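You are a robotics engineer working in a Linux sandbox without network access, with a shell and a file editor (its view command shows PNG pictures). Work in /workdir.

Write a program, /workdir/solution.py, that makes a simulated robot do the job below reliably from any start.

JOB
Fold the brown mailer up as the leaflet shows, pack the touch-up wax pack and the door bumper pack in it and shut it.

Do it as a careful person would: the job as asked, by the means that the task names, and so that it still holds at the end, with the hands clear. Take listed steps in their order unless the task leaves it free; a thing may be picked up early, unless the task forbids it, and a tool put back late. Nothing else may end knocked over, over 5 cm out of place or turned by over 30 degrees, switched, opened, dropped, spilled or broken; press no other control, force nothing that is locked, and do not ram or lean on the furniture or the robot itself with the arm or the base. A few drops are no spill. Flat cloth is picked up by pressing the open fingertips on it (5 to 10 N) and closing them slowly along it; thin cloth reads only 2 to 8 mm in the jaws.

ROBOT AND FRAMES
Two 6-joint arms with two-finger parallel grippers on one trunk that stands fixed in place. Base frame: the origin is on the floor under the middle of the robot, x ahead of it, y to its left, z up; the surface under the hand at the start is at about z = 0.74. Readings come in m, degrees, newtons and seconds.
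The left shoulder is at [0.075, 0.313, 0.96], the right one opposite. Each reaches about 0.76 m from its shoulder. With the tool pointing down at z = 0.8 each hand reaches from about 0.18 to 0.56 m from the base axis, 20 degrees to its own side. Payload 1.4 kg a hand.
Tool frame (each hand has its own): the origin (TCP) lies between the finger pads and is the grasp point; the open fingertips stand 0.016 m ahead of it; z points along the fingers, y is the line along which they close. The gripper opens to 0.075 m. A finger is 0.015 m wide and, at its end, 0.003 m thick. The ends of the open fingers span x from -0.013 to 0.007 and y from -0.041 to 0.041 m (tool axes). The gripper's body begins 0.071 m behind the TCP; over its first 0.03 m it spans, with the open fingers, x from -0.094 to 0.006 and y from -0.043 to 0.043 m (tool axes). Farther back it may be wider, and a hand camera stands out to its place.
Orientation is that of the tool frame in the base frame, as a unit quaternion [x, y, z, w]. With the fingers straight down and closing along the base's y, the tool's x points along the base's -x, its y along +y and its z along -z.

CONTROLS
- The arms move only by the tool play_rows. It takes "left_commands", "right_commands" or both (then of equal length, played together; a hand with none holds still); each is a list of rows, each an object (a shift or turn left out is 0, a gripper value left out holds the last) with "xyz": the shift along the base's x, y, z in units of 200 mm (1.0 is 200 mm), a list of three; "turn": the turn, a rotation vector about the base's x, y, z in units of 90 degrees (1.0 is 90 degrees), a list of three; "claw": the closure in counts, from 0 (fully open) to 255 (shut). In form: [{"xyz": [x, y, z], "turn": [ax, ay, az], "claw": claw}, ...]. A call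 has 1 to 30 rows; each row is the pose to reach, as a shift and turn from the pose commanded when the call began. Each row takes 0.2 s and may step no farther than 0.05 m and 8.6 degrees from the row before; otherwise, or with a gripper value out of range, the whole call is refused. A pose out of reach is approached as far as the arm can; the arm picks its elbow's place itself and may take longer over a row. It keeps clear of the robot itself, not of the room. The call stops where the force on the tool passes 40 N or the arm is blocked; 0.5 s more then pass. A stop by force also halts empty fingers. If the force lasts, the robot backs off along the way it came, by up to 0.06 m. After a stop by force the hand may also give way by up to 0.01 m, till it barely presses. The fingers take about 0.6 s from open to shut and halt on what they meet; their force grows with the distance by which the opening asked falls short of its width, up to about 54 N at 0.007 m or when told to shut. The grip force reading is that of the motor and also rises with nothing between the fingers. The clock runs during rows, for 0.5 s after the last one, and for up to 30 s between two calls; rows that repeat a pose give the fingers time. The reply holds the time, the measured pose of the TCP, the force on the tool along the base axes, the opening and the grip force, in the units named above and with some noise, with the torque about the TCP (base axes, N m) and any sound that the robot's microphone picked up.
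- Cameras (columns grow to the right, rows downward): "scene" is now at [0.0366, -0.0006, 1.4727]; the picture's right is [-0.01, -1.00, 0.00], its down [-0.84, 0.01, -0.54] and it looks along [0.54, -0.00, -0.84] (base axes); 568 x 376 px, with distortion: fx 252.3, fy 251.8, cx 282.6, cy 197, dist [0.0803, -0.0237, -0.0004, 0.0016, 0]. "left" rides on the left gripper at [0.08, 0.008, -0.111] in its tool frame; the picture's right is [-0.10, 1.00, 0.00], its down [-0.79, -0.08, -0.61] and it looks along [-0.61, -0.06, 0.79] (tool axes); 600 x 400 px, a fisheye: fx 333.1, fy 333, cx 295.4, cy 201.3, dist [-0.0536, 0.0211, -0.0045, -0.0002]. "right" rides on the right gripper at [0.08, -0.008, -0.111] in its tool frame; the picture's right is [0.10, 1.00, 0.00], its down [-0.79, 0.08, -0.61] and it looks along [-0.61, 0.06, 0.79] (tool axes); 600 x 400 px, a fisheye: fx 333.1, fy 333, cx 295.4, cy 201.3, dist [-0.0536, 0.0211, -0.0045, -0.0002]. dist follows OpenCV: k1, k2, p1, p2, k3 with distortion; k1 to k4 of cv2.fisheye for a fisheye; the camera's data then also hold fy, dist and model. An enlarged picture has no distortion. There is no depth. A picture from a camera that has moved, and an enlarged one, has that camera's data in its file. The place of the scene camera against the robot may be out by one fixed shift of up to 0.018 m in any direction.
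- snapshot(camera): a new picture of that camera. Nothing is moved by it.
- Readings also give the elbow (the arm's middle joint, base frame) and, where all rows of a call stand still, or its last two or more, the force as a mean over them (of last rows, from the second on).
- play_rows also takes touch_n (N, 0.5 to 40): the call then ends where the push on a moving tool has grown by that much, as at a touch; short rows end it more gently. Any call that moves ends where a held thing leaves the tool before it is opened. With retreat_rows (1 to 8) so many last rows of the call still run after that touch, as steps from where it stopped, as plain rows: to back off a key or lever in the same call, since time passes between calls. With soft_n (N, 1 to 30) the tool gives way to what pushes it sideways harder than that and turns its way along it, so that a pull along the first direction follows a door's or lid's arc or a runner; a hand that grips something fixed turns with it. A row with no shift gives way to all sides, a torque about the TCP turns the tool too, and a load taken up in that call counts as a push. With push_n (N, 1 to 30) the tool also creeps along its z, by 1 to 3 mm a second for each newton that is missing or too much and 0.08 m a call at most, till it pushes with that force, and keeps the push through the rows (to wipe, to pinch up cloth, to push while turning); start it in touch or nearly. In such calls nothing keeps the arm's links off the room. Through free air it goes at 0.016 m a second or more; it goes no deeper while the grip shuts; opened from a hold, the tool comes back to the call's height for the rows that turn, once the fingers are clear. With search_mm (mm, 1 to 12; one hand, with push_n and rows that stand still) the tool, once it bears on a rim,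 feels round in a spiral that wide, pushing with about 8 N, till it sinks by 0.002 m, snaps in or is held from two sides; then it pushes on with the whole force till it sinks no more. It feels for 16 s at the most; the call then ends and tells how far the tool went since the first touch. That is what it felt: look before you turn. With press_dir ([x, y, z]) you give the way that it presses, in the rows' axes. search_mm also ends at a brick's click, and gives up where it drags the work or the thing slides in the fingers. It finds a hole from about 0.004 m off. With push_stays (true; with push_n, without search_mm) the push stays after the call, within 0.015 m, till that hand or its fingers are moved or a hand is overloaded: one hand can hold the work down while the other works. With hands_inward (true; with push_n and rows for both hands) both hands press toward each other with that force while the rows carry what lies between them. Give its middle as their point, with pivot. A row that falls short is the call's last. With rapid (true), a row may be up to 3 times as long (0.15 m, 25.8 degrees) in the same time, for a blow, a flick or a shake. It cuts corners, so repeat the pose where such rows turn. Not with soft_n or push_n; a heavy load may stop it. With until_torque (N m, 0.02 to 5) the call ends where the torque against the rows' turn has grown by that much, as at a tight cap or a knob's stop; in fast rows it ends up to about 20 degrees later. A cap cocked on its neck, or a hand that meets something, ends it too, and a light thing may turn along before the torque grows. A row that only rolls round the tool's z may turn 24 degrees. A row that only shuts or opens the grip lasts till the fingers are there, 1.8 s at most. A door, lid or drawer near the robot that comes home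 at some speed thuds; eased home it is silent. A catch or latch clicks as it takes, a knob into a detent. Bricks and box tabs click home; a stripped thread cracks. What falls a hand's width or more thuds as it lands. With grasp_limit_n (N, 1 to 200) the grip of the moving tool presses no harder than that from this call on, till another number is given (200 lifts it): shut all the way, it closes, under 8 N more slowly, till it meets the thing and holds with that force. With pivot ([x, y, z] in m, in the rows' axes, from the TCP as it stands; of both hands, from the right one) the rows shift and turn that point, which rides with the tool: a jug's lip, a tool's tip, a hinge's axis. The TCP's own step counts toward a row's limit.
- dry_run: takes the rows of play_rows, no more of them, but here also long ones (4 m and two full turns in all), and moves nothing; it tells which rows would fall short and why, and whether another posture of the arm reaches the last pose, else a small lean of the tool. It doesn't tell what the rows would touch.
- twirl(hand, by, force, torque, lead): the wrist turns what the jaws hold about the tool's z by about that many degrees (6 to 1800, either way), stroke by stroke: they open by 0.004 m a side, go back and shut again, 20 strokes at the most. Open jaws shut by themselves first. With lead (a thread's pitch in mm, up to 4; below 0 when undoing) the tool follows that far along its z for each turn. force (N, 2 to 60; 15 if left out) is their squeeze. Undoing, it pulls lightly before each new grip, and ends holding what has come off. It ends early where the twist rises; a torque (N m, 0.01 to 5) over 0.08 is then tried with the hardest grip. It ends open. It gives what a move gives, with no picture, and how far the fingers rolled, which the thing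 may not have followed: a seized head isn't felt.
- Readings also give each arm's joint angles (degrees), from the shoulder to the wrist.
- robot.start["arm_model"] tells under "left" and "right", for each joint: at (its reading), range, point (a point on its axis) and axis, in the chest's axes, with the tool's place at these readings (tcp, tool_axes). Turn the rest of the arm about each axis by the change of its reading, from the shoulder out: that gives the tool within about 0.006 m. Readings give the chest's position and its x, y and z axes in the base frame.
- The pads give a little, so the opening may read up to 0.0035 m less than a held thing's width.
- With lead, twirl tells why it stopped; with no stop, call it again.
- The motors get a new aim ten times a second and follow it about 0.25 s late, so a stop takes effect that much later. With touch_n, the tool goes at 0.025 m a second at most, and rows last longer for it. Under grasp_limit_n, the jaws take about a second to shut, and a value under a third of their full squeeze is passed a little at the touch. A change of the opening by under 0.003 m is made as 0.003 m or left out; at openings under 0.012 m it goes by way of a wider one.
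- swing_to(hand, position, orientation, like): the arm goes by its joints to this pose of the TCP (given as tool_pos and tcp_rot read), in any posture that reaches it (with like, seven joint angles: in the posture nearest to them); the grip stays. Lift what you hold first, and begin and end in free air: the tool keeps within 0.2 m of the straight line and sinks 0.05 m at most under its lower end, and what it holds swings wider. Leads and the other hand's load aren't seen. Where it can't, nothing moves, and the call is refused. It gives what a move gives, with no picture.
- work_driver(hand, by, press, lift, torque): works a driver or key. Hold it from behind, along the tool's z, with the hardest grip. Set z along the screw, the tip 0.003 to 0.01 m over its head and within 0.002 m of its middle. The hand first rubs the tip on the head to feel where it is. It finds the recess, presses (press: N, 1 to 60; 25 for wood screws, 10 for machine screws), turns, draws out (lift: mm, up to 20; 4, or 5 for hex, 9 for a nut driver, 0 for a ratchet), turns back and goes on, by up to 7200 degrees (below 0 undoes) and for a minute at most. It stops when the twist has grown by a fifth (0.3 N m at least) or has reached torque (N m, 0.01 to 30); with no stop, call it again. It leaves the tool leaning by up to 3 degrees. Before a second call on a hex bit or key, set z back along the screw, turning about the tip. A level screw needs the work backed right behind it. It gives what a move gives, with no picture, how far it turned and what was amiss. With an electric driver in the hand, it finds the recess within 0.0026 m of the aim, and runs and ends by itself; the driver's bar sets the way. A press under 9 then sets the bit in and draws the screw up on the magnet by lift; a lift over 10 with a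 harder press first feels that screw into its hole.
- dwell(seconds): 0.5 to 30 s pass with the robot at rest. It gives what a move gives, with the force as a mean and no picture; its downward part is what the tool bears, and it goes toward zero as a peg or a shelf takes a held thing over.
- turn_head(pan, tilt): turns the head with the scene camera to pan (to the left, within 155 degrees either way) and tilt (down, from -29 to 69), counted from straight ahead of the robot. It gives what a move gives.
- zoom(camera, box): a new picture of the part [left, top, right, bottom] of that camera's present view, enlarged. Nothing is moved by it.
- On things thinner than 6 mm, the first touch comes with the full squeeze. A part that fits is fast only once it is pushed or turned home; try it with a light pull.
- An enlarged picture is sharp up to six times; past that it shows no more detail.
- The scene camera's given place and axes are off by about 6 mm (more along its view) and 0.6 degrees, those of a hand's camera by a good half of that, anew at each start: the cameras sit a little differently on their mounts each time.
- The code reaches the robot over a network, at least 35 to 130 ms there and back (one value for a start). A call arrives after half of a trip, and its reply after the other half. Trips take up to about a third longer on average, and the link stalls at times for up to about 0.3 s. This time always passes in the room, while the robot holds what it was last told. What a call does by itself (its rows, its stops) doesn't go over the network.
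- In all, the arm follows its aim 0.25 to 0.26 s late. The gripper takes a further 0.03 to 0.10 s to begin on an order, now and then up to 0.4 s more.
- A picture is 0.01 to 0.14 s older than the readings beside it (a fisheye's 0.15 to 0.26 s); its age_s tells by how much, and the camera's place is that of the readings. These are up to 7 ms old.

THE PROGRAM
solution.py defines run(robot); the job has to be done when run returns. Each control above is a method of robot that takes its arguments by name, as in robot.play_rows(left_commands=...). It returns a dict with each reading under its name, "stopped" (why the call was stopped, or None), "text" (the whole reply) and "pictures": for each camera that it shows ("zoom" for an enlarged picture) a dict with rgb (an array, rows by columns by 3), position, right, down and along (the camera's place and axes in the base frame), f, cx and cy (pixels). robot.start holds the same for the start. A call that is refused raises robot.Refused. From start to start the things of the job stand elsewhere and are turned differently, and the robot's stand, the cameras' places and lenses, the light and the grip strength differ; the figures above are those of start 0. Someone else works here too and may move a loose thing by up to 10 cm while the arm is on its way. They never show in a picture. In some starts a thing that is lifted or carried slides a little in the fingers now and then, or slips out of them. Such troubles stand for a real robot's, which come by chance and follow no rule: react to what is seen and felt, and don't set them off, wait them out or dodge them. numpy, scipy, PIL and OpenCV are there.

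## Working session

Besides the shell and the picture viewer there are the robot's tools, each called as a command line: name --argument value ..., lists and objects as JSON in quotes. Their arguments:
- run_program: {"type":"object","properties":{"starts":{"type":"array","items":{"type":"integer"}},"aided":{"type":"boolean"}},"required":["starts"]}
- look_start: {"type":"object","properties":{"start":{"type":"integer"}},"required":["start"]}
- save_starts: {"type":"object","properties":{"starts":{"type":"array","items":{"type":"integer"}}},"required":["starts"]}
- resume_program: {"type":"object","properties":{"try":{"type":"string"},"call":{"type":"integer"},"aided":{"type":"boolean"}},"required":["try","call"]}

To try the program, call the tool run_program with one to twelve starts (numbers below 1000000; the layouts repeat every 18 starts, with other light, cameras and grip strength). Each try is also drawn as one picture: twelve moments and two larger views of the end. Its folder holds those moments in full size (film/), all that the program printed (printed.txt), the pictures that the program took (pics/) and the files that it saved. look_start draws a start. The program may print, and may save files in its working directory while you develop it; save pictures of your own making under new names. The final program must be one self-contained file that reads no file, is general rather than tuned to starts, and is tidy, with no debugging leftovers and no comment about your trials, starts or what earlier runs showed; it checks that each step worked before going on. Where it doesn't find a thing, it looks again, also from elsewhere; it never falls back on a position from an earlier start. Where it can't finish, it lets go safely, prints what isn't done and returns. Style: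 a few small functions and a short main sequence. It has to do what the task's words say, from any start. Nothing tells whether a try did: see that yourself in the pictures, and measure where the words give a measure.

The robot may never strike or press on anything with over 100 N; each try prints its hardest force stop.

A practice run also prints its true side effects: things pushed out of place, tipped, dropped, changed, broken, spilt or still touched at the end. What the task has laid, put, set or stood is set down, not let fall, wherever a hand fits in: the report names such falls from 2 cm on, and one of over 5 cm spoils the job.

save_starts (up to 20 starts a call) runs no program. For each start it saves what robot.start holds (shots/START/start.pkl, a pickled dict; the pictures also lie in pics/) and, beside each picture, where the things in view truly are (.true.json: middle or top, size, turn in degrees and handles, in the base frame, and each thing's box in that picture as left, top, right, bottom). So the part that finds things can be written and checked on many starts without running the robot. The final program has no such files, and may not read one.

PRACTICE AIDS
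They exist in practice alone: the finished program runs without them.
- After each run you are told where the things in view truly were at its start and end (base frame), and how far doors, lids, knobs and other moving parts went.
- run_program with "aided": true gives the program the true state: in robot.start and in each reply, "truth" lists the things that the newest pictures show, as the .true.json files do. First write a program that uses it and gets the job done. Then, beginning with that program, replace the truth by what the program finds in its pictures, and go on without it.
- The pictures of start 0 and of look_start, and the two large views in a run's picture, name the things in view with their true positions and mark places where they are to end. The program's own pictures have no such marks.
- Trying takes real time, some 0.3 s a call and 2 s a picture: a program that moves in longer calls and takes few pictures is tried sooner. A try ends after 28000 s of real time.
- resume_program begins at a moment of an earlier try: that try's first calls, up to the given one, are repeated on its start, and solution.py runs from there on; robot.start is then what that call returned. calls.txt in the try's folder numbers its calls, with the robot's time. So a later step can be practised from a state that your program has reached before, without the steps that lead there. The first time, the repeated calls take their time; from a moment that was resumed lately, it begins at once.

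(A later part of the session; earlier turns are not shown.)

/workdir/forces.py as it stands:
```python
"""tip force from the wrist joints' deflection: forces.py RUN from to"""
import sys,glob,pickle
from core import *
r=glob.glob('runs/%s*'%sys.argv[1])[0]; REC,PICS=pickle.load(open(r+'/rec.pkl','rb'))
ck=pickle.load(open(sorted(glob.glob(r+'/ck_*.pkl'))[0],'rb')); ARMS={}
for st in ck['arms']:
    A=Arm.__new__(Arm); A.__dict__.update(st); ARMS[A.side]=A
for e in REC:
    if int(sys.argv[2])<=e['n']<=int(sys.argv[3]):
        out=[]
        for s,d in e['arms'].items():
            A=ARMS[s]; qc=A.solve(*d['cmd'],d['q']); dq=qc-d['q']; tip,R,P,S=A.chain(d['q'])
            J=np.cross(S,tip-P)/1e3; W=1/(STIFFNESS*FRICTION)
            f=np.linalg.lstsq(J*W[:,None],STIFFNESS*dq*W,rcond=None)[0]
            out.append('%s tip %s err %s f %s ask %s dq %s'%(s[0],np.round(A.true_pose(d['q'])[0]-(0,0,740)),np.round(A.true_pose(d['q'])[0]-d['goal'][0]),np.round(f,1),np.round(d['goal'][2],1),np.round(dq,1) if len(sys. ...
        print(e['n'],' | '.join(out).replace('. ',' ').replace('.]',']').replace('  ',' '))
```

```bash
cd /workdir; ls; cat x.py; wc -l src/*.py; cat mk.sh; cat l.sh
```

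```text
__pycache__
chk.py
core.py
d1.py
d2.py
d3.py
d4.py
e.py
fake.py
fitj.py
forces.py
l.sh
lib.py
log.txt
mk.sh
old
pics
runs
shots
solution.py
src
start0
t.py
t1.py
t10.py
t2.py
t3.py
t4.py
t5.py
t6.py
t7.py
t8.py
t9.py
t_p.py
t_q.py
t_r.py
tmp
tools.py
v.py
vis.py
x.py
xc.py
def experiment(rig):
    step(rig,'shut',shut_lid)
    rig.call('dwell',seconds=10); peek(rig,'end',(0,0,40),140)
  154 src/a_model.py
  149 src/b_sight.py
  184 src/c_arm.py
  173 src/d_calib.py
   66 src/dev.py
  160 src/e_steps.py
  167 src/f_fold.py
  117 src/g_pack.py
   87 src/h_shut.py
 1257 total
#!/bin/bash
# ./mk.sh [checkpoint file]
cd /workdir; cat src/[a-h]_*.py > core.py
{ cat core.py src/dev.py xc.py x.py; if [ -n "$1" ]; then echo "CHECKPOINT='$(base64 -w0 $1)'"; else echo "CHECKPOINT=None"; fi; } > solution.py
python3 -m py_compile solution.py
#!/bin/bash
cd /workdir; r=$(ls -d runs/* | sort -t/ -k2 -n | tail -1); sed 's/ rot [^F]*F/ F/' $r/log.txt | sed "s/ lo=90 lt=[78]. li=10. ro=90 rt=[78]. ri=10.//" | cut -c1-170
```

```bash
cd /workdir; cat src/h_shut.py; cat xc.py; cat src/dev.py
```

```text
# ---------------------------------------------------------------- shutting the box

def carry_box(rig, **target):
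    """Pinches the front wall and slides the box to the target x, y and yaw."""
    def grip(jaws=0):
        return rig.goal(on_flap(rig, "front wall", 90, 42, -22), posture(rig.right, 38, 0, 0, 90), jaws=jaws)
    start, route = rig.shape, []
    enter(rig, rig.right, grip(32))
    rig.move({rig.right: [grip()] * 6}, grasp_limit_n=30)
    for part in np.linspace(0, 1, 5):
        rig.shape = {**start, **{name: start[name] + part * (target[name] - start[name]) for name in target}}
        route.append(grip())
    rig.move({rig.right: route}, 8)
    let_go(rig, rig.right)


def tuck_grip(rig, arm, angle=0, press=0, jaws=0):
    """A goal with the fingers on either side of the tuck flap, bent to an angle."""
    axes = spin(0, -angle, 0) @ posture(arm, 42, 0, 0, 90)
    return rig.goal(on_flap(rig, "tuck flap", angle, 30, arm.sign * 24), axes, press * np.array([0.15 * sin(angle), 0, -1]), jaws)


def hold_tuck(rig, arm):
    enter(rig, arm, tuck_grip(rig, arm, jaws=45))
    rig.move({arm: [tuck_grip(rig, arm)] * 6}, grasp_limit_n=30)
    rig.move({arm: [tuck_grip(rig, arm, 0, 7)]}, 8); show(rig, arm, 'tuck held')


def fold_wing(rig, arm):
    wing, holder = f"{arm.side} lid wing", rig.other(arm)
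    hold_tuck(rig, holder)
    route = [push_goal(rig, wing, angle, 42, 185, 4, posture(arm, 55, 0, 10, 110), 1)
             for angle in np.r_[np.linspace(rig.shape.get(wing, 0) - 20, 70, 5), 90, 110, 130, 145]]
    enter(rig, arm, route[0]._replace(force=0 * UP), 60)
    overbend(rig, arm, route[1:], 0.5, 4)
    draw_back(rig, arm)
    let_go(rig, holder)


def fold_tuck(rig, arm):
    hold_tuck(rig, arm)
    rig.move({arm: [tuck_grip(rig, arm, angle, 6) for angle in np.linspace(13, 80, 6)]}, 8); show(rig, arm, 'twisted')
    rig.call("dwell", seconds=8); peek(rig, 'twisted', (30, 0, 120), 200)
    rig.move({arm: [tuck_grip(rig, arm, angle, press) for angle, press in ((62, 3), (48, 0))]}, 8)
    let_go(rig, arm)


def astride(rig, arm, lid, tuck, rest, gap=0):
    """A goal that holds lid and tuck flap at these angles against their springiness, with a fingertip on each."""
    rig.shape["lid"] = lid
    front, rear = on_flap(rig, "tuck flap", tuck, 40, 0, 4 + gap), on_flap(rig, "lid", lid, 76, 0, 3)
    levers = [front - on_flap(rig, name, 0, 0, 0) for name in ("lid", "tuck flap")]
    moments = 2.6 * lid, 4.5 * (tuck - max(rest, 0.55 * tuck))
    along, upward = np.linalg.solve([(-lever[2], lever[0]) for lever in levers], moments)
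    pitch = max(6, np.degrees(np.arctan2(*(rear - front)[[2, 0]])))
    return pad_goal(rig, front, pitched(arm, pitch), (1, 0, 0), (along, 0, upward), min(62, np.linalg.norm(rear - front)))


def pitched(arm, pitch):
    return spin(0, -pitch, 0) @ posture(arm, 42 - pitch / 2, 0, 0, 90)


def on_lid(rig, arm, lid, pitch, press, jaws):
    return pad_goal(rig, on_flap(rig, "lid", lid, 76, 0, 3), pitched(arm, pitch), (-1, 0, 0), -press * UP, jaws)


def shut_lid(rig):
    """Takes the corner of lid and tuck flap between the fingers and steers it in, while the other hand backs the box."""
    left, right = rig.arms
    lid, rest = rig.shape.get("lid", 0), rig.shape["tuck flap"]
    backing = rig.goal((63, 2, 46), posture(left, 58, 0, -26, 10))
    rig.move({left: [backing._replace(tip=backing.tip + (-20, 150, 90))]})
    rig.move({left: [backing._replace(tip=backing.tip + (9, 0, 0)), backing]}, 12); show(rig, left, 'backing')
    enter(rig, right, astride(rig, right, lid, rest, rest, 6)._replace(force=0 * UP), 50); show(rig, right, 'over')
    for stages in [(20, rest + 3), (38, rest + 10), (47, rest + 22), (48, 88)], [(49, 102)], [(50, 113)], [(58, 113)], [(63, 112)], [(69, 110)]:
        route = [astride(rig, right, *stage, rest) for stage in stages]
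        rig.move({right: route, left: [backing._replace(force=-0.5 * goal.force * (1, 1, 0)) for goal in route]}, 12)
        show(rig, right, str(stages[-1])); show(rig, left); peek(rig, '', (0, 0, 90), 190)
    save(rig, 'in')
    rig.move({right: [on_lid(rig, right, 70, 25, 3, 56), on_lid(rig, right, 71, 10, 3, 68)], left: [backing]}, 8); show(rig, right, 'opened'); peek(rig, '', (0, 0, 90), 190)
    go(rig, right, '80', on_lid(rig, right, 80, 10, 4, 68), at=(0, 0, 90), half=190)
    go(rig, right, '90', on_lid(rig, right, 91, 10, 6, 68), at=(0, 0, 90), half=190)
    rig.call("dwell", seconds=8); peek(rig, 'dwelt', (0, 0, 90), 190)
    draw_back(rig, right)
    draw_back(rig, left)
def start(rig):
    t=time.process_time(); support,trust,fit,shots,mounts=calibrate(rig)
    log('support',support,'trust',np.sort(trust)[:6],'scene',fit.values,fit.support.mean(),'cpu',time.process_time()-t,n=2)
    peek(rig,'cal',(60,0,0),300); log('shape',list(rig.shape.values())); rig.anchor=(true_shape(rig),dict(rig.shape))
    pickle.dump([(a.side,q,v.picture) for a,q,v in shots],open('shots.pkl','wb')); save(rig,'cal')
def go(rig,arm,tag,*goals,pace=6,at=None,half=110):
    rig.move({arm:list(goals)},pace); show(rig,arm,tag)
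    if at is not None: peek(rig,tag,at,half)
def hpeek(rig,arm,tag='',box=(150,130,450,330)):
    rig.call('zoom',camera=arm.side,box=list(box)); tlog(rig,tag)
def tsurvey(rig,tag):
    """truth-based survey; keeps the picture and the truth for offline work"""
    park(rig); T={}
    for at in (70,0,130),(-30,110,30),(-30,-110,30):
        c=rig.goal(np.array(at,float),DOWN).tip; scene_view(rig,[c+(0,110,0),c-(0,110,0)],0); T.update(rig.truth)
    v=scene_view(rig,[on_table(rig.shape,p) for p in ((-125,235,0),(-125,-235,0),(100,0,235))]); rig.truth={**T,**rig.truth}
    before=dict(rig.shape); s=true_shape(rig); follow(rig); rig.shape.update({k:s[k] for k in SHORT if k in s}); tlog(rig,tag)
    pickle.dump(dict(tag=tag,picture=v.picture,camera=tuple(v.camera),before=before,shape=dict(rig.shape),truth=rig.truth),open('sv_%03d_%s.pkl'%(rig.n,tag),'wb')); save(rig,tag)
def step(rig,tag,f,*a,**k):
    f(rig,*a,**k); tsurvey(rig,tag)


# ================================================================ DEV
import pickle, base64, traceback, time
SHORT={'front wall':'F','back wall':'B','left front ear':'lfe','right front ear':'rfe','left back ear':'lbe','right back ear':'rbe','left outer wall':'lo','left wall top':'lt','left inner wall':'li','right outer wall':'ro','right wall top':'rt','right inner wall':'ri','lid':'L','left lid wing':'lw','right lid wing':'rw','tuck flap':'T'}
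FINE=()
LOG=open('log.txt','w'); REC=[]; PICS=[]
def fmt(x,n=0):
    if isinstance(x,(np.ndarray,list,tuple)): return ' '.join(fmt(v,n) for v in x)
    if isinstance(x,(float,np.floating)): return '%.*f'%(n,x)
    return str(x)
def log(*a,n=1): print(*[fmt(x,n) for x in a],file=LOG,flush=True)
_call=Rig.call
def call(rig,name,**k):
    r=_call(rig,name,**k); rig.n=getattr(rig,'n',0)+1
    extra=[l for l in r['text'].split('\n') if l.strip() and not l.startswith(('left_','right_','time','chest','head','taken')) and 'joints allow' not in l and 'its own' not in l]
    if r['stopped'] or extra: log(rig.n,name,r['stopped'],str(extra)[-260:])
    if r.get('truth') and r.get('pictures'): rig.truth={t['name']:t for t in r['truth']}
    if name in('play_rows','dwell'):
        rig.last={k:v for k,v in r.items() if k not in('text','truth','pictures')}
        REC.append(dict(n=rig.n,r=rig.last,arms={a.side:dict(q=a.joints,aim=a.aim,drift=a.drift,fr=a.friction,cmd=tuple(a.command)[:2],goal=tuple(a.goal)) for a in rig.arms if a.side+'_commands' in k}))
    return r
Rig.call=call
def true_shape(rig):
    T=getattr(rig,'truth',{}); m=T.get('brown mailer'); s={k:T['brown mailer '+k]['now'] for k in SHORT if 'brown mailer '+k in T}
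    if m: s.update(x=m['centre'][0]*1e3,y=m['centre'][1]*1e3,yaw=(m['yaw']+270)%360-180,tilt=m['tilt'],z=m['centre'][2]*1e3)
    def slope(*names):
        for n in names:
            t=T.get('brown mailer '+n)
            if t and m:
                a=np.array(t['axis'])*(1 if n.startswith('left') else -1)*(-1 if 'front' in n else 1); u=spin(0,0,s['yaw'])@(-1 if 'front' in n else 1,0,0)
                return float(np.degrees(np.arctan2(a[2],a@u)))
    for k,names in ('back wall',('left back ear','right back ear')),('front wall',('left front ear','right front ear')):
        if k not in s and slope(*names) is not None: s[k]=slope(*names)
    w=slope('left lid wing','right lid wing')
    if 'lid' not in s and w is not None and 'back wall' in s: s['lid']=(w-s['back wall']+90)%360-90
    return s
def tlog(rig,tag=''):
    s=true_shape(rig)
    log(rig.n,tag,'TRUE',[s.get(k,'?') for k in('x','y','yaw')],'tilt %s z %s'%(s['tilt'],s['z']) if s.get('tilt') or s.get('z',0)>742.5 else '',' '.join(('%s=%.1f' if v in FINE else '%s=%.0f')%(v,s[k]) for k,v in SHORT.items() if abs(s.get(k,0))>=1),n=0)
def peek(rig,tag='',at=(0,0,30),half=130):
    c=rig.goal(np.array(at,float),DOWN).tip
    v=scene_view(rig,[c+(0,half,0),c-(0,half,0)],0); tlog(rig,tag); PICS.append((rig.n,tag,dict(rig.shape),true_shape(rig),tuple(v.camera))); return v
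def show(rig,arm,tag=''):
    Y=spin(0,0,rig.shape['yaw']); t,R=arm.true_pose()
    log(rig.n,tag,arm.side[0],'tip',fmt(rig.place_of(arm),1),'err',fmt((t-arm.goal.tip)@Y,1),'rot',fmt(turn_between(arm.goal.axes,R)@Y,1),'F',fmt(np.array(rig.last[arm.side+'_force'])@Y),'w',fmt(arm.width,1))
def follow(rig):
    """take the mailer's pose from the truth, as a change since calibration"""
    s=true_shape(rig); a,b=rig.anchor; d=b['yaw']-a['yaw']; p=spin(0,0,d)@[s['x']-a['x'],s['y']-a['y'],0]
    rig.shape.update(x=b['x']+p[0],y=b['y']+p[1],yaw=s['yaw']+d)
def save(rig,name):
    d={k:v for k,v in rig.__dict__.items() if k!='robot'}
    o=rig.overview; d['overview']=({k:v for k,v in o.picture.items() if k!='rgb'},o.colours.shape,tuple(o.camera))
    d['arms']=[{**a.__dict__,'mount':tuple(a.mount),'goal':tuple(a.goal),'command':tuple(a.command)} for a in rig.arms]; del d['left'],d['right']
    pickle.dump(d,open('ck_%s.pkl'%name,'wb')); log('CHECKPOINT',name,'call',rig.n)
def load(robot,blob):
    d=pickle.loads(base64.b64decode(blob)); rig=Rig.__new__(Rig); rig.clicks=0; rig.__dict__.update(d); rig.robot=robot; arms=[]
    for s in d['arms']:
        a=Arm.__new__(Arm); a.__dict__.update(s); a.goal=Goal(*s['goal']); a.command=Goal(*s['command']); a.mount=Camera(*s.get('mount',(0,0))); arms.append(a)
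    rig.arms=rig.left,rig.right=tuple(arms); p,sh,cam=d['overview']
    rig.overview=View({**p,'rgb':np.zeros(sh,np.uint8)}); rig.overview.camera=Camera(*cam); return rig
def run(robot):
    rig=load(robot,CHECKPOINT) if CHECKPOINT else Rig(robot)
    try: experiment(rig)
    except Exception: log(traceback.format_exc()[-700:])
    pickle.dump((REC,PICS),open('rec.pkl','wb'))
```

resume_program --try "070_start11" --call 513 --aided true

```text
start 11: the program ran to its end; ended at 1015 s after 33 calls; force stops 0; side effects: none; picture: runs/071_start11/film.png
truly, at the start (base frame, m): brown mailer middle [0.404, -0.057, 0.741], turned -54.0 degrees; touch-up wax pack middle [0.473, 0.249, 0.749], turned 162.0 degrees; brown mailer inside top [0.407, -0.055, 0.743], turned -54.0 degrees; door bumper pack middle [0.513, -0.408, 0.749], turned 157.0 degrees; black bar pull middle [0.531, 0.65, 0.825], turned -95.0 degrees; cabinet hinge carton middle [0.37, 0.73, 0.832], turned 180.0 degrees; brown mailer right front ear middle [0.402, -0.201, 0.741], turned to -0.0 degrees (shut 90.0, open 0.0); brown mailer left lid wing middle [0.482, 0.131, 0.741], turned to 0.0 degrees (shut 90.0, open 0.0); brown mailer left inner wall middle [0.289, 0.099, 0.741], turned to 0.0 degrees (shut 90.0, open 0.0)
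truly, at the end (base frame, m): brown mailer middle [0.354, -0.147, 0.741], turned -106.0 degrees; touch-up wax pack middle [0.36, -0.148, 0.752], turned 72.0 degrees; brown mailer inside top [0.358, -0.148, 0.743], turned -106.0 degrees; door bumper pack middle [0.361, -0.161, 0.77], turned -104.0 degrees; brown mailer right lid wing middle [0.347, -0.231, 0.85], turned to 87.6 degrees (shut 90.0, open 0.0); brown mailer right wall top middle [0.329, -0.233, 0.805], turned to 76.2 degrees (shut 90.0, open 0.0); brown mailer right outer wall middle [0.328, -0.237, 0.773], turned to 89.7 degrees (shut 90.0, open 0.0); brown mailer right inner wall middle [0.33, -0.23, 0.775], turned to 102.9 degrees (shut 90.0, open 0.0); brown mailer right front ear middle [0.298, -0.225, 0.772], turned to 89.5 degrees (shut 90.0, open 0.0); brown mailer tuck flap middle [0.349, -0.145, 0.915], turned to 59.3 degrees (shut 90.0, open 0.0); brown mailer lid middle [0.391, -0.158, 0.857], turned to 18.1 degrees (shut 90.0, open 0.0); brown mailer back wall middle [0.408, -0.163, 0.773], turned to 90.2 degrees (shut 90.0, open 0.0); brown mailer front wall middle [0.3, -0.131, 0.773], turned to 89.5 degrees (shut 90.0, open 0.0); cabinet hinge carton middle [0.37, 0.73, 0.832], turned 180.0 degrees; black bar pull middle [0.531, 0.65, 0.825], turned -95.0 degrees; brown mailer left lid wing middle [0.393, -0.073, 0.85], turned to 90.7 degrees (shut 90.0, open 0.0)
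truly, parts that move: brown mailer right front ear turns from 90 (shut) to 0 (open) degrees: -0 at the start, -0 to 89.5 on the way, 89.5 at the end; brown mailer left lid wing turns from 90 (shut) to 0 (open) degrees: 0 at the start, 0 to 91.2 on the way, 90.7 at the end; brown mailer left inner wall turns from 90 (shut) to 0 (open) degrees: 0 at the start, 0 to 99.5 on the way, 99.5 at the end; brown mailer right wall top turns from 90 (shut) to 0 (open) degrees: 76.5 at the start, 76.2 to 76.5 on the way, 76.2 at the end; brown mailer left wall top turns from 90 (shut) to 0 (open) degrees: 79.7 at the start, 79.7 to 79.9 on the way, 79.9 at the end; brown mailer right lid wing turns from 90 (shut) to 0 (open) degrees: 88 at the start, 87.6 to 88.1 on the way, 87.6 at the end; brown mailer left outer wall turns from 90 (shut) to 0 (open) degrees: 89.6 at the start, 89.6 to 89.7 on the way, 89.6 at the end; brown mailer right outer wall turns from 90 (shut) to 0 (open) degrees: 89.7 at the start, 89.7 to 89.7 on the way, 89.7 at the end
```

```bash
cd /workdir; ./l.sh; F=1300 python3 v.py 5 272; cat v.py
```

```text
515 backing l tip 62.5 3.7 41.8 err -0.5 1.7 -4.2 F 9 -3 -3 w 0.0
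517 over r tip 65.8 -0.8 209.9 err 0.2 -0.8 -1.7 F -3 -1 0 w 61.7
518 (48, 88) r tip -22.0 -4.9 113.8 err 4.6 -4.9 -0.5 F -7 -1 4 w 59.1
518  l tip 60.1 4.2 41.4 err -2.9 2.2 -4.6 F 4 -1 -2 w 0.0
519  TRUE 402 21 17  F=89 B=91 lfe=90 lo=90 lt=80 li=100 rt=76 ri=103 L=47 lw=91 rw=88 T=95
520 (49, 102) r tip -21.8 -4.9 108.0 err 2.0 -4.9 -1.5 F 2 2 3 w 52.4
520  l tip 59.9 4.2 41.3 err -3.1 2.2 -4.7 F 5 -1 -2 w 0.0
521  TRUE 402 21 17  F=89 B=91 L=50 lw=91 rw=88 T=108
522 (50, 113) r tip -15.6 -5.7 104.7 err 5.6 -5.7 -1.5 F 1 2 1 w 46.7
522  l tip 59.5 4.1 41.4 err -3.5 2.1 -4.6 F 3 0 -2 w 0.0
523  TRUE 402 20 17  F=89 B=91 L=46 lw=91 rw=88 T=124
524 (58, 113) r tip -12.8 -5.5 102.6 err 13.5 -5.5 7.6 F 4 3 1 w 46.7
524  l tip 59.5 4.1 41.5 err -3.5 2.1 -4.5 F 5 1 -1 w 0.0
525  TRUE 402 20 17  F=89 B=91 L=44 lw=91 rw=88 T=130
526 (63, 112) r tip -7.1 -3.9 104.8 err 21.9 -3.9 17.0 F -1 -2 3 w 46.9
526  l tip 58.9 4.3 41.7 err -4.1 2.3 -4.3 F 8 -1 -2 w 0.0
527  TRUE 401 20 16  F=89 B=91 L=37 lw=91 rw=88 T=129
528 (69, 110) r tip -8.5 -4.0 99.6 err 23.2 -4.0 20.8 F -1 -3 5 w 46.9
528  l tip 58.7 4.4 41.6 err -4.3 2.4 -4.4 F 8 -1 -3 w 0.0
529  TRUE 401 20 16  F=89 B=91 L=42 lw=91 rw=88 T=129
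CHECKPOINT in call 529
530 opened r tip -18.0 1.8 104.1 err 29.7 1.8 18.3 F -2 -1 4 w 67.4
531  TRUE 394 19 17  F=89 B=91 L=29 lw=91 rw=88 T=91
532 80 r tip -18.3 4.0 96.9 err 33.0 4.0 22.6 F 2 -0 8 w 67.4
533 80 TRUE 393 19 17  F=89 B=91 L=30 lw=91 rw=88 T=97
534 90 r tip -15.5 5.2 90.9 err 37.4 5.2 31.1 F -1 -3 17 w 67.6
535 90 TRUE 392 19 17 tilt 4 z 745.0 F=89 B=90 L=38 lw=91 rw=88 T=99
537 dwelt TRUE 393 19 17 tilt 3 z 745.0 F=89 B=90 L=38 lw=91 rw=88 T=99
544 shut TRUE 354 -147 -16  F=90 B=90 lt=80 ro=90 rt=76 ri=103 L=18 lw=91 rw=88 T=59
CHECKPOINT shut call 544
546 end TRUE 354 -147 -16  F=90 B=90 rfe=90 ro=90 rt=76 ri=103 L=18 lw=91 rw=88 T=59
12
import glob,sys,json,tools,os
r=sorted(glob.glob('runs/*'))[-1]; fs=sorted(glob.glob(r+'/pics/*.png'),key=lambda f:int(os.path.basename(f).split('_')[0]))
fs=[f for f in fs if not(f.endswith('zoom.png') and json.load(open(f[:-3]+'json'))['f']>float(os.environ.get('F',1150)))]
fs=eval('fs[%s]'%(sys.argv[3] if len(sys.argv)>3 else ':')); print(len(fs)); tools.sheet(fs,'tmp/a.png',int(sys.argv[1]),int(sys.argv[2]))
```

View /workdir/tmp/a.png

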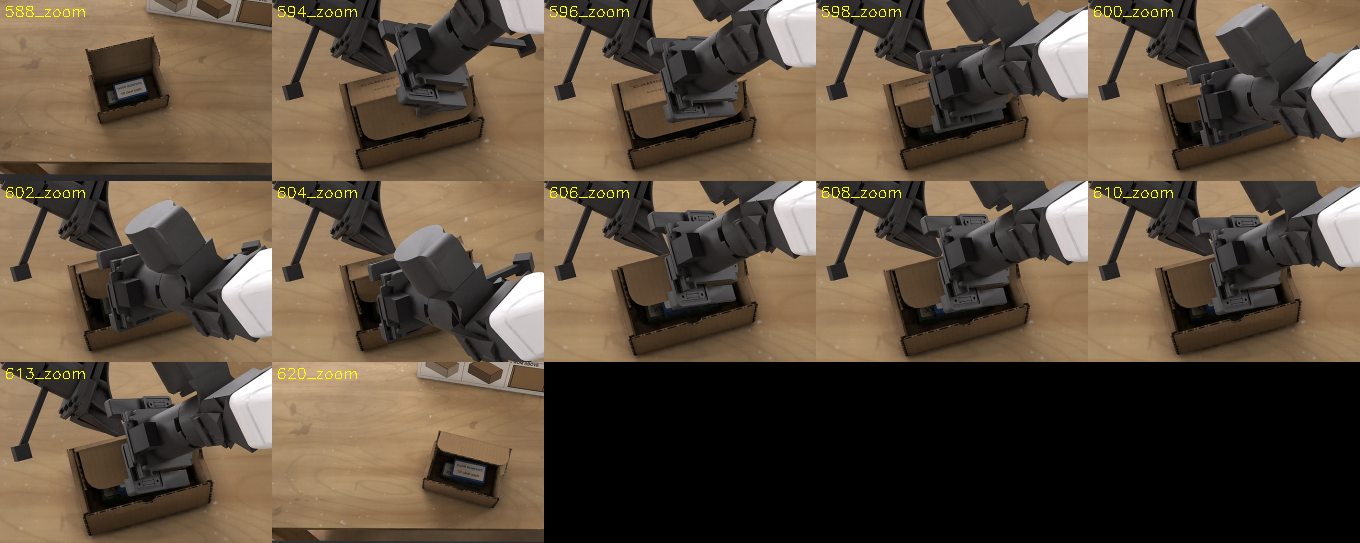

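```bash
cd /workdir; python3 forces.py 071 514 535; cat src/a_model.py
```

```text
514 l tip [432 177 135] err [ 0 2 -1] f [-0.6 -1.3 0.2] ask [0 0 0] dq 
515 l tip [451 27 42] err [-1 2 -4] f [ 0.4 -1.5 -1 ] ask [0 0 0] dq 
516 r tip [460 -8 250] err [ 1 -1 0] f [-0.5 0.7 -0.7] ask [0 0 0] dq 
517 r tip [455 23 210] err [ 0 -1 -2] f [ 0.6 1.4 -2.5] ask [0 0 0] dq 
518 l tip [449 27 41] err [-3 1 -5] f [-1.9 -1.1 -0.5] ask [-1.8 -0.4 0 ] dq | r tip [371 -2 114] err [ 6 -4 -0] f [ 3.7 2.7 -5 ] ask [ 3.6 0.9 -2.7] dq 
520 l tip [448 27 41] err [-4 1 -5] f [-2.2 -1.1 -0.5] ask [-2.1 -0.5 0 ] dq | r tip [371 -2 108] err [ 3 -4 -2] f [ 4.6 2.5 -4.1] ask [ 4.2 1 -2.8] dq 
522 l tip [448 27 41] err [-4 1 -5] f [-2.5 -1.2 -0.5] ask [-2.4 -0.6 0 ] dq | r tip [377 -1 105] err [ 7 -4 -2] f [ 3  0.4 -1 ] ask [ 4.8 1.2 -3 ] dq 
524 l tip [448 26 41] err [-4 1 -5] f [-2.5 -1.3 -0.5] ask [-2.5 -0.6 0 ] dq | r tip [380 -0 103] err [14 -2 8] f [-0 -1.5 2 ] ask [ 5.1 1.3 -2.4] dq 
526 l tip [447 27 42] err [-5 1 -4] f [-2.5 -1.2 -0.4] ask [-2.6 -0.6 0 ] dq | r tip [385  3 105] err [22 2 17] f [-0 -0.6 -0.1] ask [ 5.2 1.3 -2.1] dq 
528 l tip [447 27 42] err [-5 1 -4] f [-2.3 -1.4 -0.5] ask [-2.6 -0.7 0 ] dq | r tip [384  2 100] err [23 2 21] f [-1.7 -1  0.6] ask [ 5.2 1.3 -1.6] dq 
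530 l tip [450 26 42] err [-2 1 -4] f [-0.4 -0.3 -0.6] ask [0 0 0] dq | r tip [373  6 104] err [28 9 18] f [-3.3 -0.6 -3.8] ask [ 0 0 -3] dq 
532 r tip [373  8 97] err [31 12 23] f [-1.8 2.2 -9 ] ask [ 0 0 -4] dq 
534 r tip [375  9 91] err [35 14 31] f [ -0.7  3.9 -13.3] ask [ 0 0 -6] dq 
"""Folds a flat mailer into a box, packs it and shuts it.

Lengths are in mm, angles in degrees and forces in N. The mailer's own frame has its origin on the table under
the middle of the box floor, u toward the lid, v to the left and h upward.
"""
import re
from collections import namedtuple

import cv2
import numpy as np
from scipy.ndimage import gaussian_filter1d
from scipy.spatial.transform import Rotation

TABLE = 740.0
CARD = 2.8
SIDES = {"left": 1, "right": -1}
UP = np.array([0, 0, 1.0])


class Trouble(Exception):
    """A step could not be done."""


def unit(vectors):
    vectors = np.asarray(vectors, float)
    return vectors / (np.linalg.norm(vectors, axis=-1, keepdims=True) + 1e-12)


def spin(*vector):
    """The rotation matrix of a rotation vector."""
    return cv2.Rodrigues(np.radians(np.array(vector, float)))[0]


def turn_between(before, after):
    return Rotation.from_matrix(after @ before.T).as_rotvec(degrees=True)


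def sin(angle):
    return np.sin(np.radians(angle))


def cos(angle):
    return np.cos(np.radians(angle))


# ---------------------------------------------------------------- the mailer's shape

Panel = namedtuple("Panel", "parent hinge outward outline")
Marks = namedtuple("Marks", "points halves normals kinds")
EDGE, CREASE, SLOT, HIDDEN = range(4)


def blank_panels():
    """The panels of the flat blank, each creased onto its parent."""
    def strip(near, far, half):
        return [(near, -half), (far, -half), (far, half), (near, half)]

    def panel(parent, hinge, outward, outline):
        return Panel(parent, np.array([*hinge, 0.0]), np.array([*outward, 0.0]), np.array(outline, float))

    tuck = [(228.6, 77.3), (263.2, 77.3), (274.2, 74.4), (282.3, 66.3), (285.2, 55.3)]
    ear = np.array([(59.7, 90.2), (59.7, 138.3), (63.7, 142.3), (101.3, 142.3), (115.8, 117.8), (117.3, 90.2)])
    wing = [(122, 82.3), (123.3, 90.8), (129, 102.6), (144.9, 119.5), (167.5, 135.7), (203.5, 135.7), (222, 82.3)]
    panels = {
        "floor": panel(None, (0, 0), (1, 0), strip(-56.6, 56.6, 93.2)),
        "front wall": panel("floor", (-56.6, 0), (-1, 0), strip(-119, -56.6, 90.2)),
        "back wall": panel("floor", (56.6, 0), (1, 0), strip(56.6, 119.3, 90.2)),
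        "lid": panel("back wall", (119.3, 0), (1, 0), strip(119.3, 228.6, 82.3)),
        "tuck flap": panel("lid", (228.6, 0), (1, 0), tuck + [(u, -v) for u, v in tuck[::-1]]),
    }
    for side, sign in SIDES.items():
        for name, parent, outline in (
                ("front ear", "front wall", ear * (-1, 1)),
                ("back ear", "back wall", ear),
                ("lid wing", "lid", wing),
                ("outer wall", "floor", [(-57.8, 93.2), (-57.8, 156.4), (57.8, 156.4), (57.8, 93.2)]),
                ("wall top", f"{side} outer wall", [(-53.8, 156.4), (-53.5, 163.2), (53.5, 163.2), (53.8, 156.4)]),
                ("inner wall", f"{side} wall top", [(-53.5, 163.2), (-50.8, 223.8), (50.8, 223.8), (53.5, 163.2)])):
            outline = np.array(outline) * (1, sign)
            panels[f"{side} {name}"] = panel(parent, (0, outline[0, 1]), (0, sign), outline)
    return panels


PANELS = blank_panels()


def crease_at(name, point):
    """The panel whose crease runs through this point of a panel's outline, if any."""
    for other, (parent, hinge, outward, outline) in PANELS.items():
        if parent and name in (other, parent) and abs((point - hinge[:2]) @ outward[:2]) < 0.1:
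            ends = outline[abs((outline - hinge[:2]) @ outward[:2]) < 0.1] @ outward[[1, 0]]
            if ends.min() <= point @ outward[[1, 0]] <= ends.max():
                return other
    return None


def blank_marks():
    """Short straight pieces of the cut edges, creases and slots, and the panel that each lies on."""
    lines = [("floor", np.array((18, 86.7)) * (u, v), np.array((41, 86.7)) * (u, v), SLOT)
             for u in (1, -1) for v in (1, -1)]
    for name, panel in PANELS.items():
        lines += [(name, a, b, EDGE) for a, b in zip(panel.outline, np.roll(panel.outline, -1, 0))]
    rows = []
    for name, a, b, kind in lines:
        length = np.linalg.norm(b - a)
        count = int(np.ceil(length / 20))
        normal = unit(b - a)[::-1] * (1, -1)
        normal *= np.sign(normal @ (a - PANELS[name].outline.mean(0)))
        for point in a + np.outer(np.arange(count) + 0.5, b - a) / count:
            crease = crease_at(name, point)
            tab = abs(point[1]) > 223 and 12 < abs(point[0]) < 38
            notch = point[0] < -118 and abs(point[1]) < 14
            if crease in (None, name) and not tab and not notch and length > 4:
                rows.append((name, [*point, 0], [*(b - a) / count / 2, 0], [*normal, 0], CREASE if crease else kind))
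    owners, *columns = map(np.array, zip(*rows))
    return owners, Marks(*columns)


OWNERS, MARKS = blank_marks()


def panel_frames(shape):
    """Axes and origin of each panel for a shape: the mailer's x, y and yaw and the angles of its creases."""
    frames = {"floor": (spin(0, 0, shape["yaw"]), np.array([shape["x"], shape["y"], TABLE + CARD / 2]))}
    for name, (parent, hinge, outward, _) in PANELS.items():
        if parent:
            axes, origin = frames[parent]
            folded = axes @ spin(*np.array([outward[1], -outward[0], 0]) * shape.get(name, 0))
            frames[name] = folded, origin + (axes - folded) @ hinge
    return frames


def hidden_points(frames, points, eye):
    """Which of the points lie behind a panel, seen from the eye."""
    hidden = np.zeros(len(points), bool)
    for name, (axes, origin) in frames.items():
        local, seer, corners = (points - origin) @ axes, (eye - origin) @ axes, PANELS[name].outline
        crossing = local + (seer - local) * local[:, 2:] / (local[:, 2:] - seer[2])
        sides, rays = np.roll(corners, -1, 0) - corners, crossing[:, None, :2] - corners
        turns = sides[:, 0] * rays[..., 1] - sides[:, 1] * rays[..., 0]
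        hidden |= (local[:, 2] * np.sign(seer[2]) < -CARD) & ((turns > 0).all(1) | (turns < 0).all(1))
    return hidden


def placed_marks(shape, eye):
    """The marks in the base frame, on the face of the card that is turned to the eye."""
    frames = panel_frames(shape)
    axes, origins = map(np.array, zip(*(frames[name] for name in OWNERS)))
    points, halves, normals = (np.einsum("nij,nj->ni", axes, column) for column in MARKS[:3])
    facing = np.sign(((eye - origins - points) * axes[:, :, 2]).sum(1))
    points = points + origins + axes[:, :, 2] * facing[:, None] * CARD / 2
    folded = np.array([shape.get(name, 0) > 25 for name in OWNERS]) & (MARKS.kinds == CREASE)
    kinds = np.where(folded | hidden_points(frames, points, eye), HIDDEN, MARKS.kinds)
    return Marks(points, halves, normals, kinds)
```

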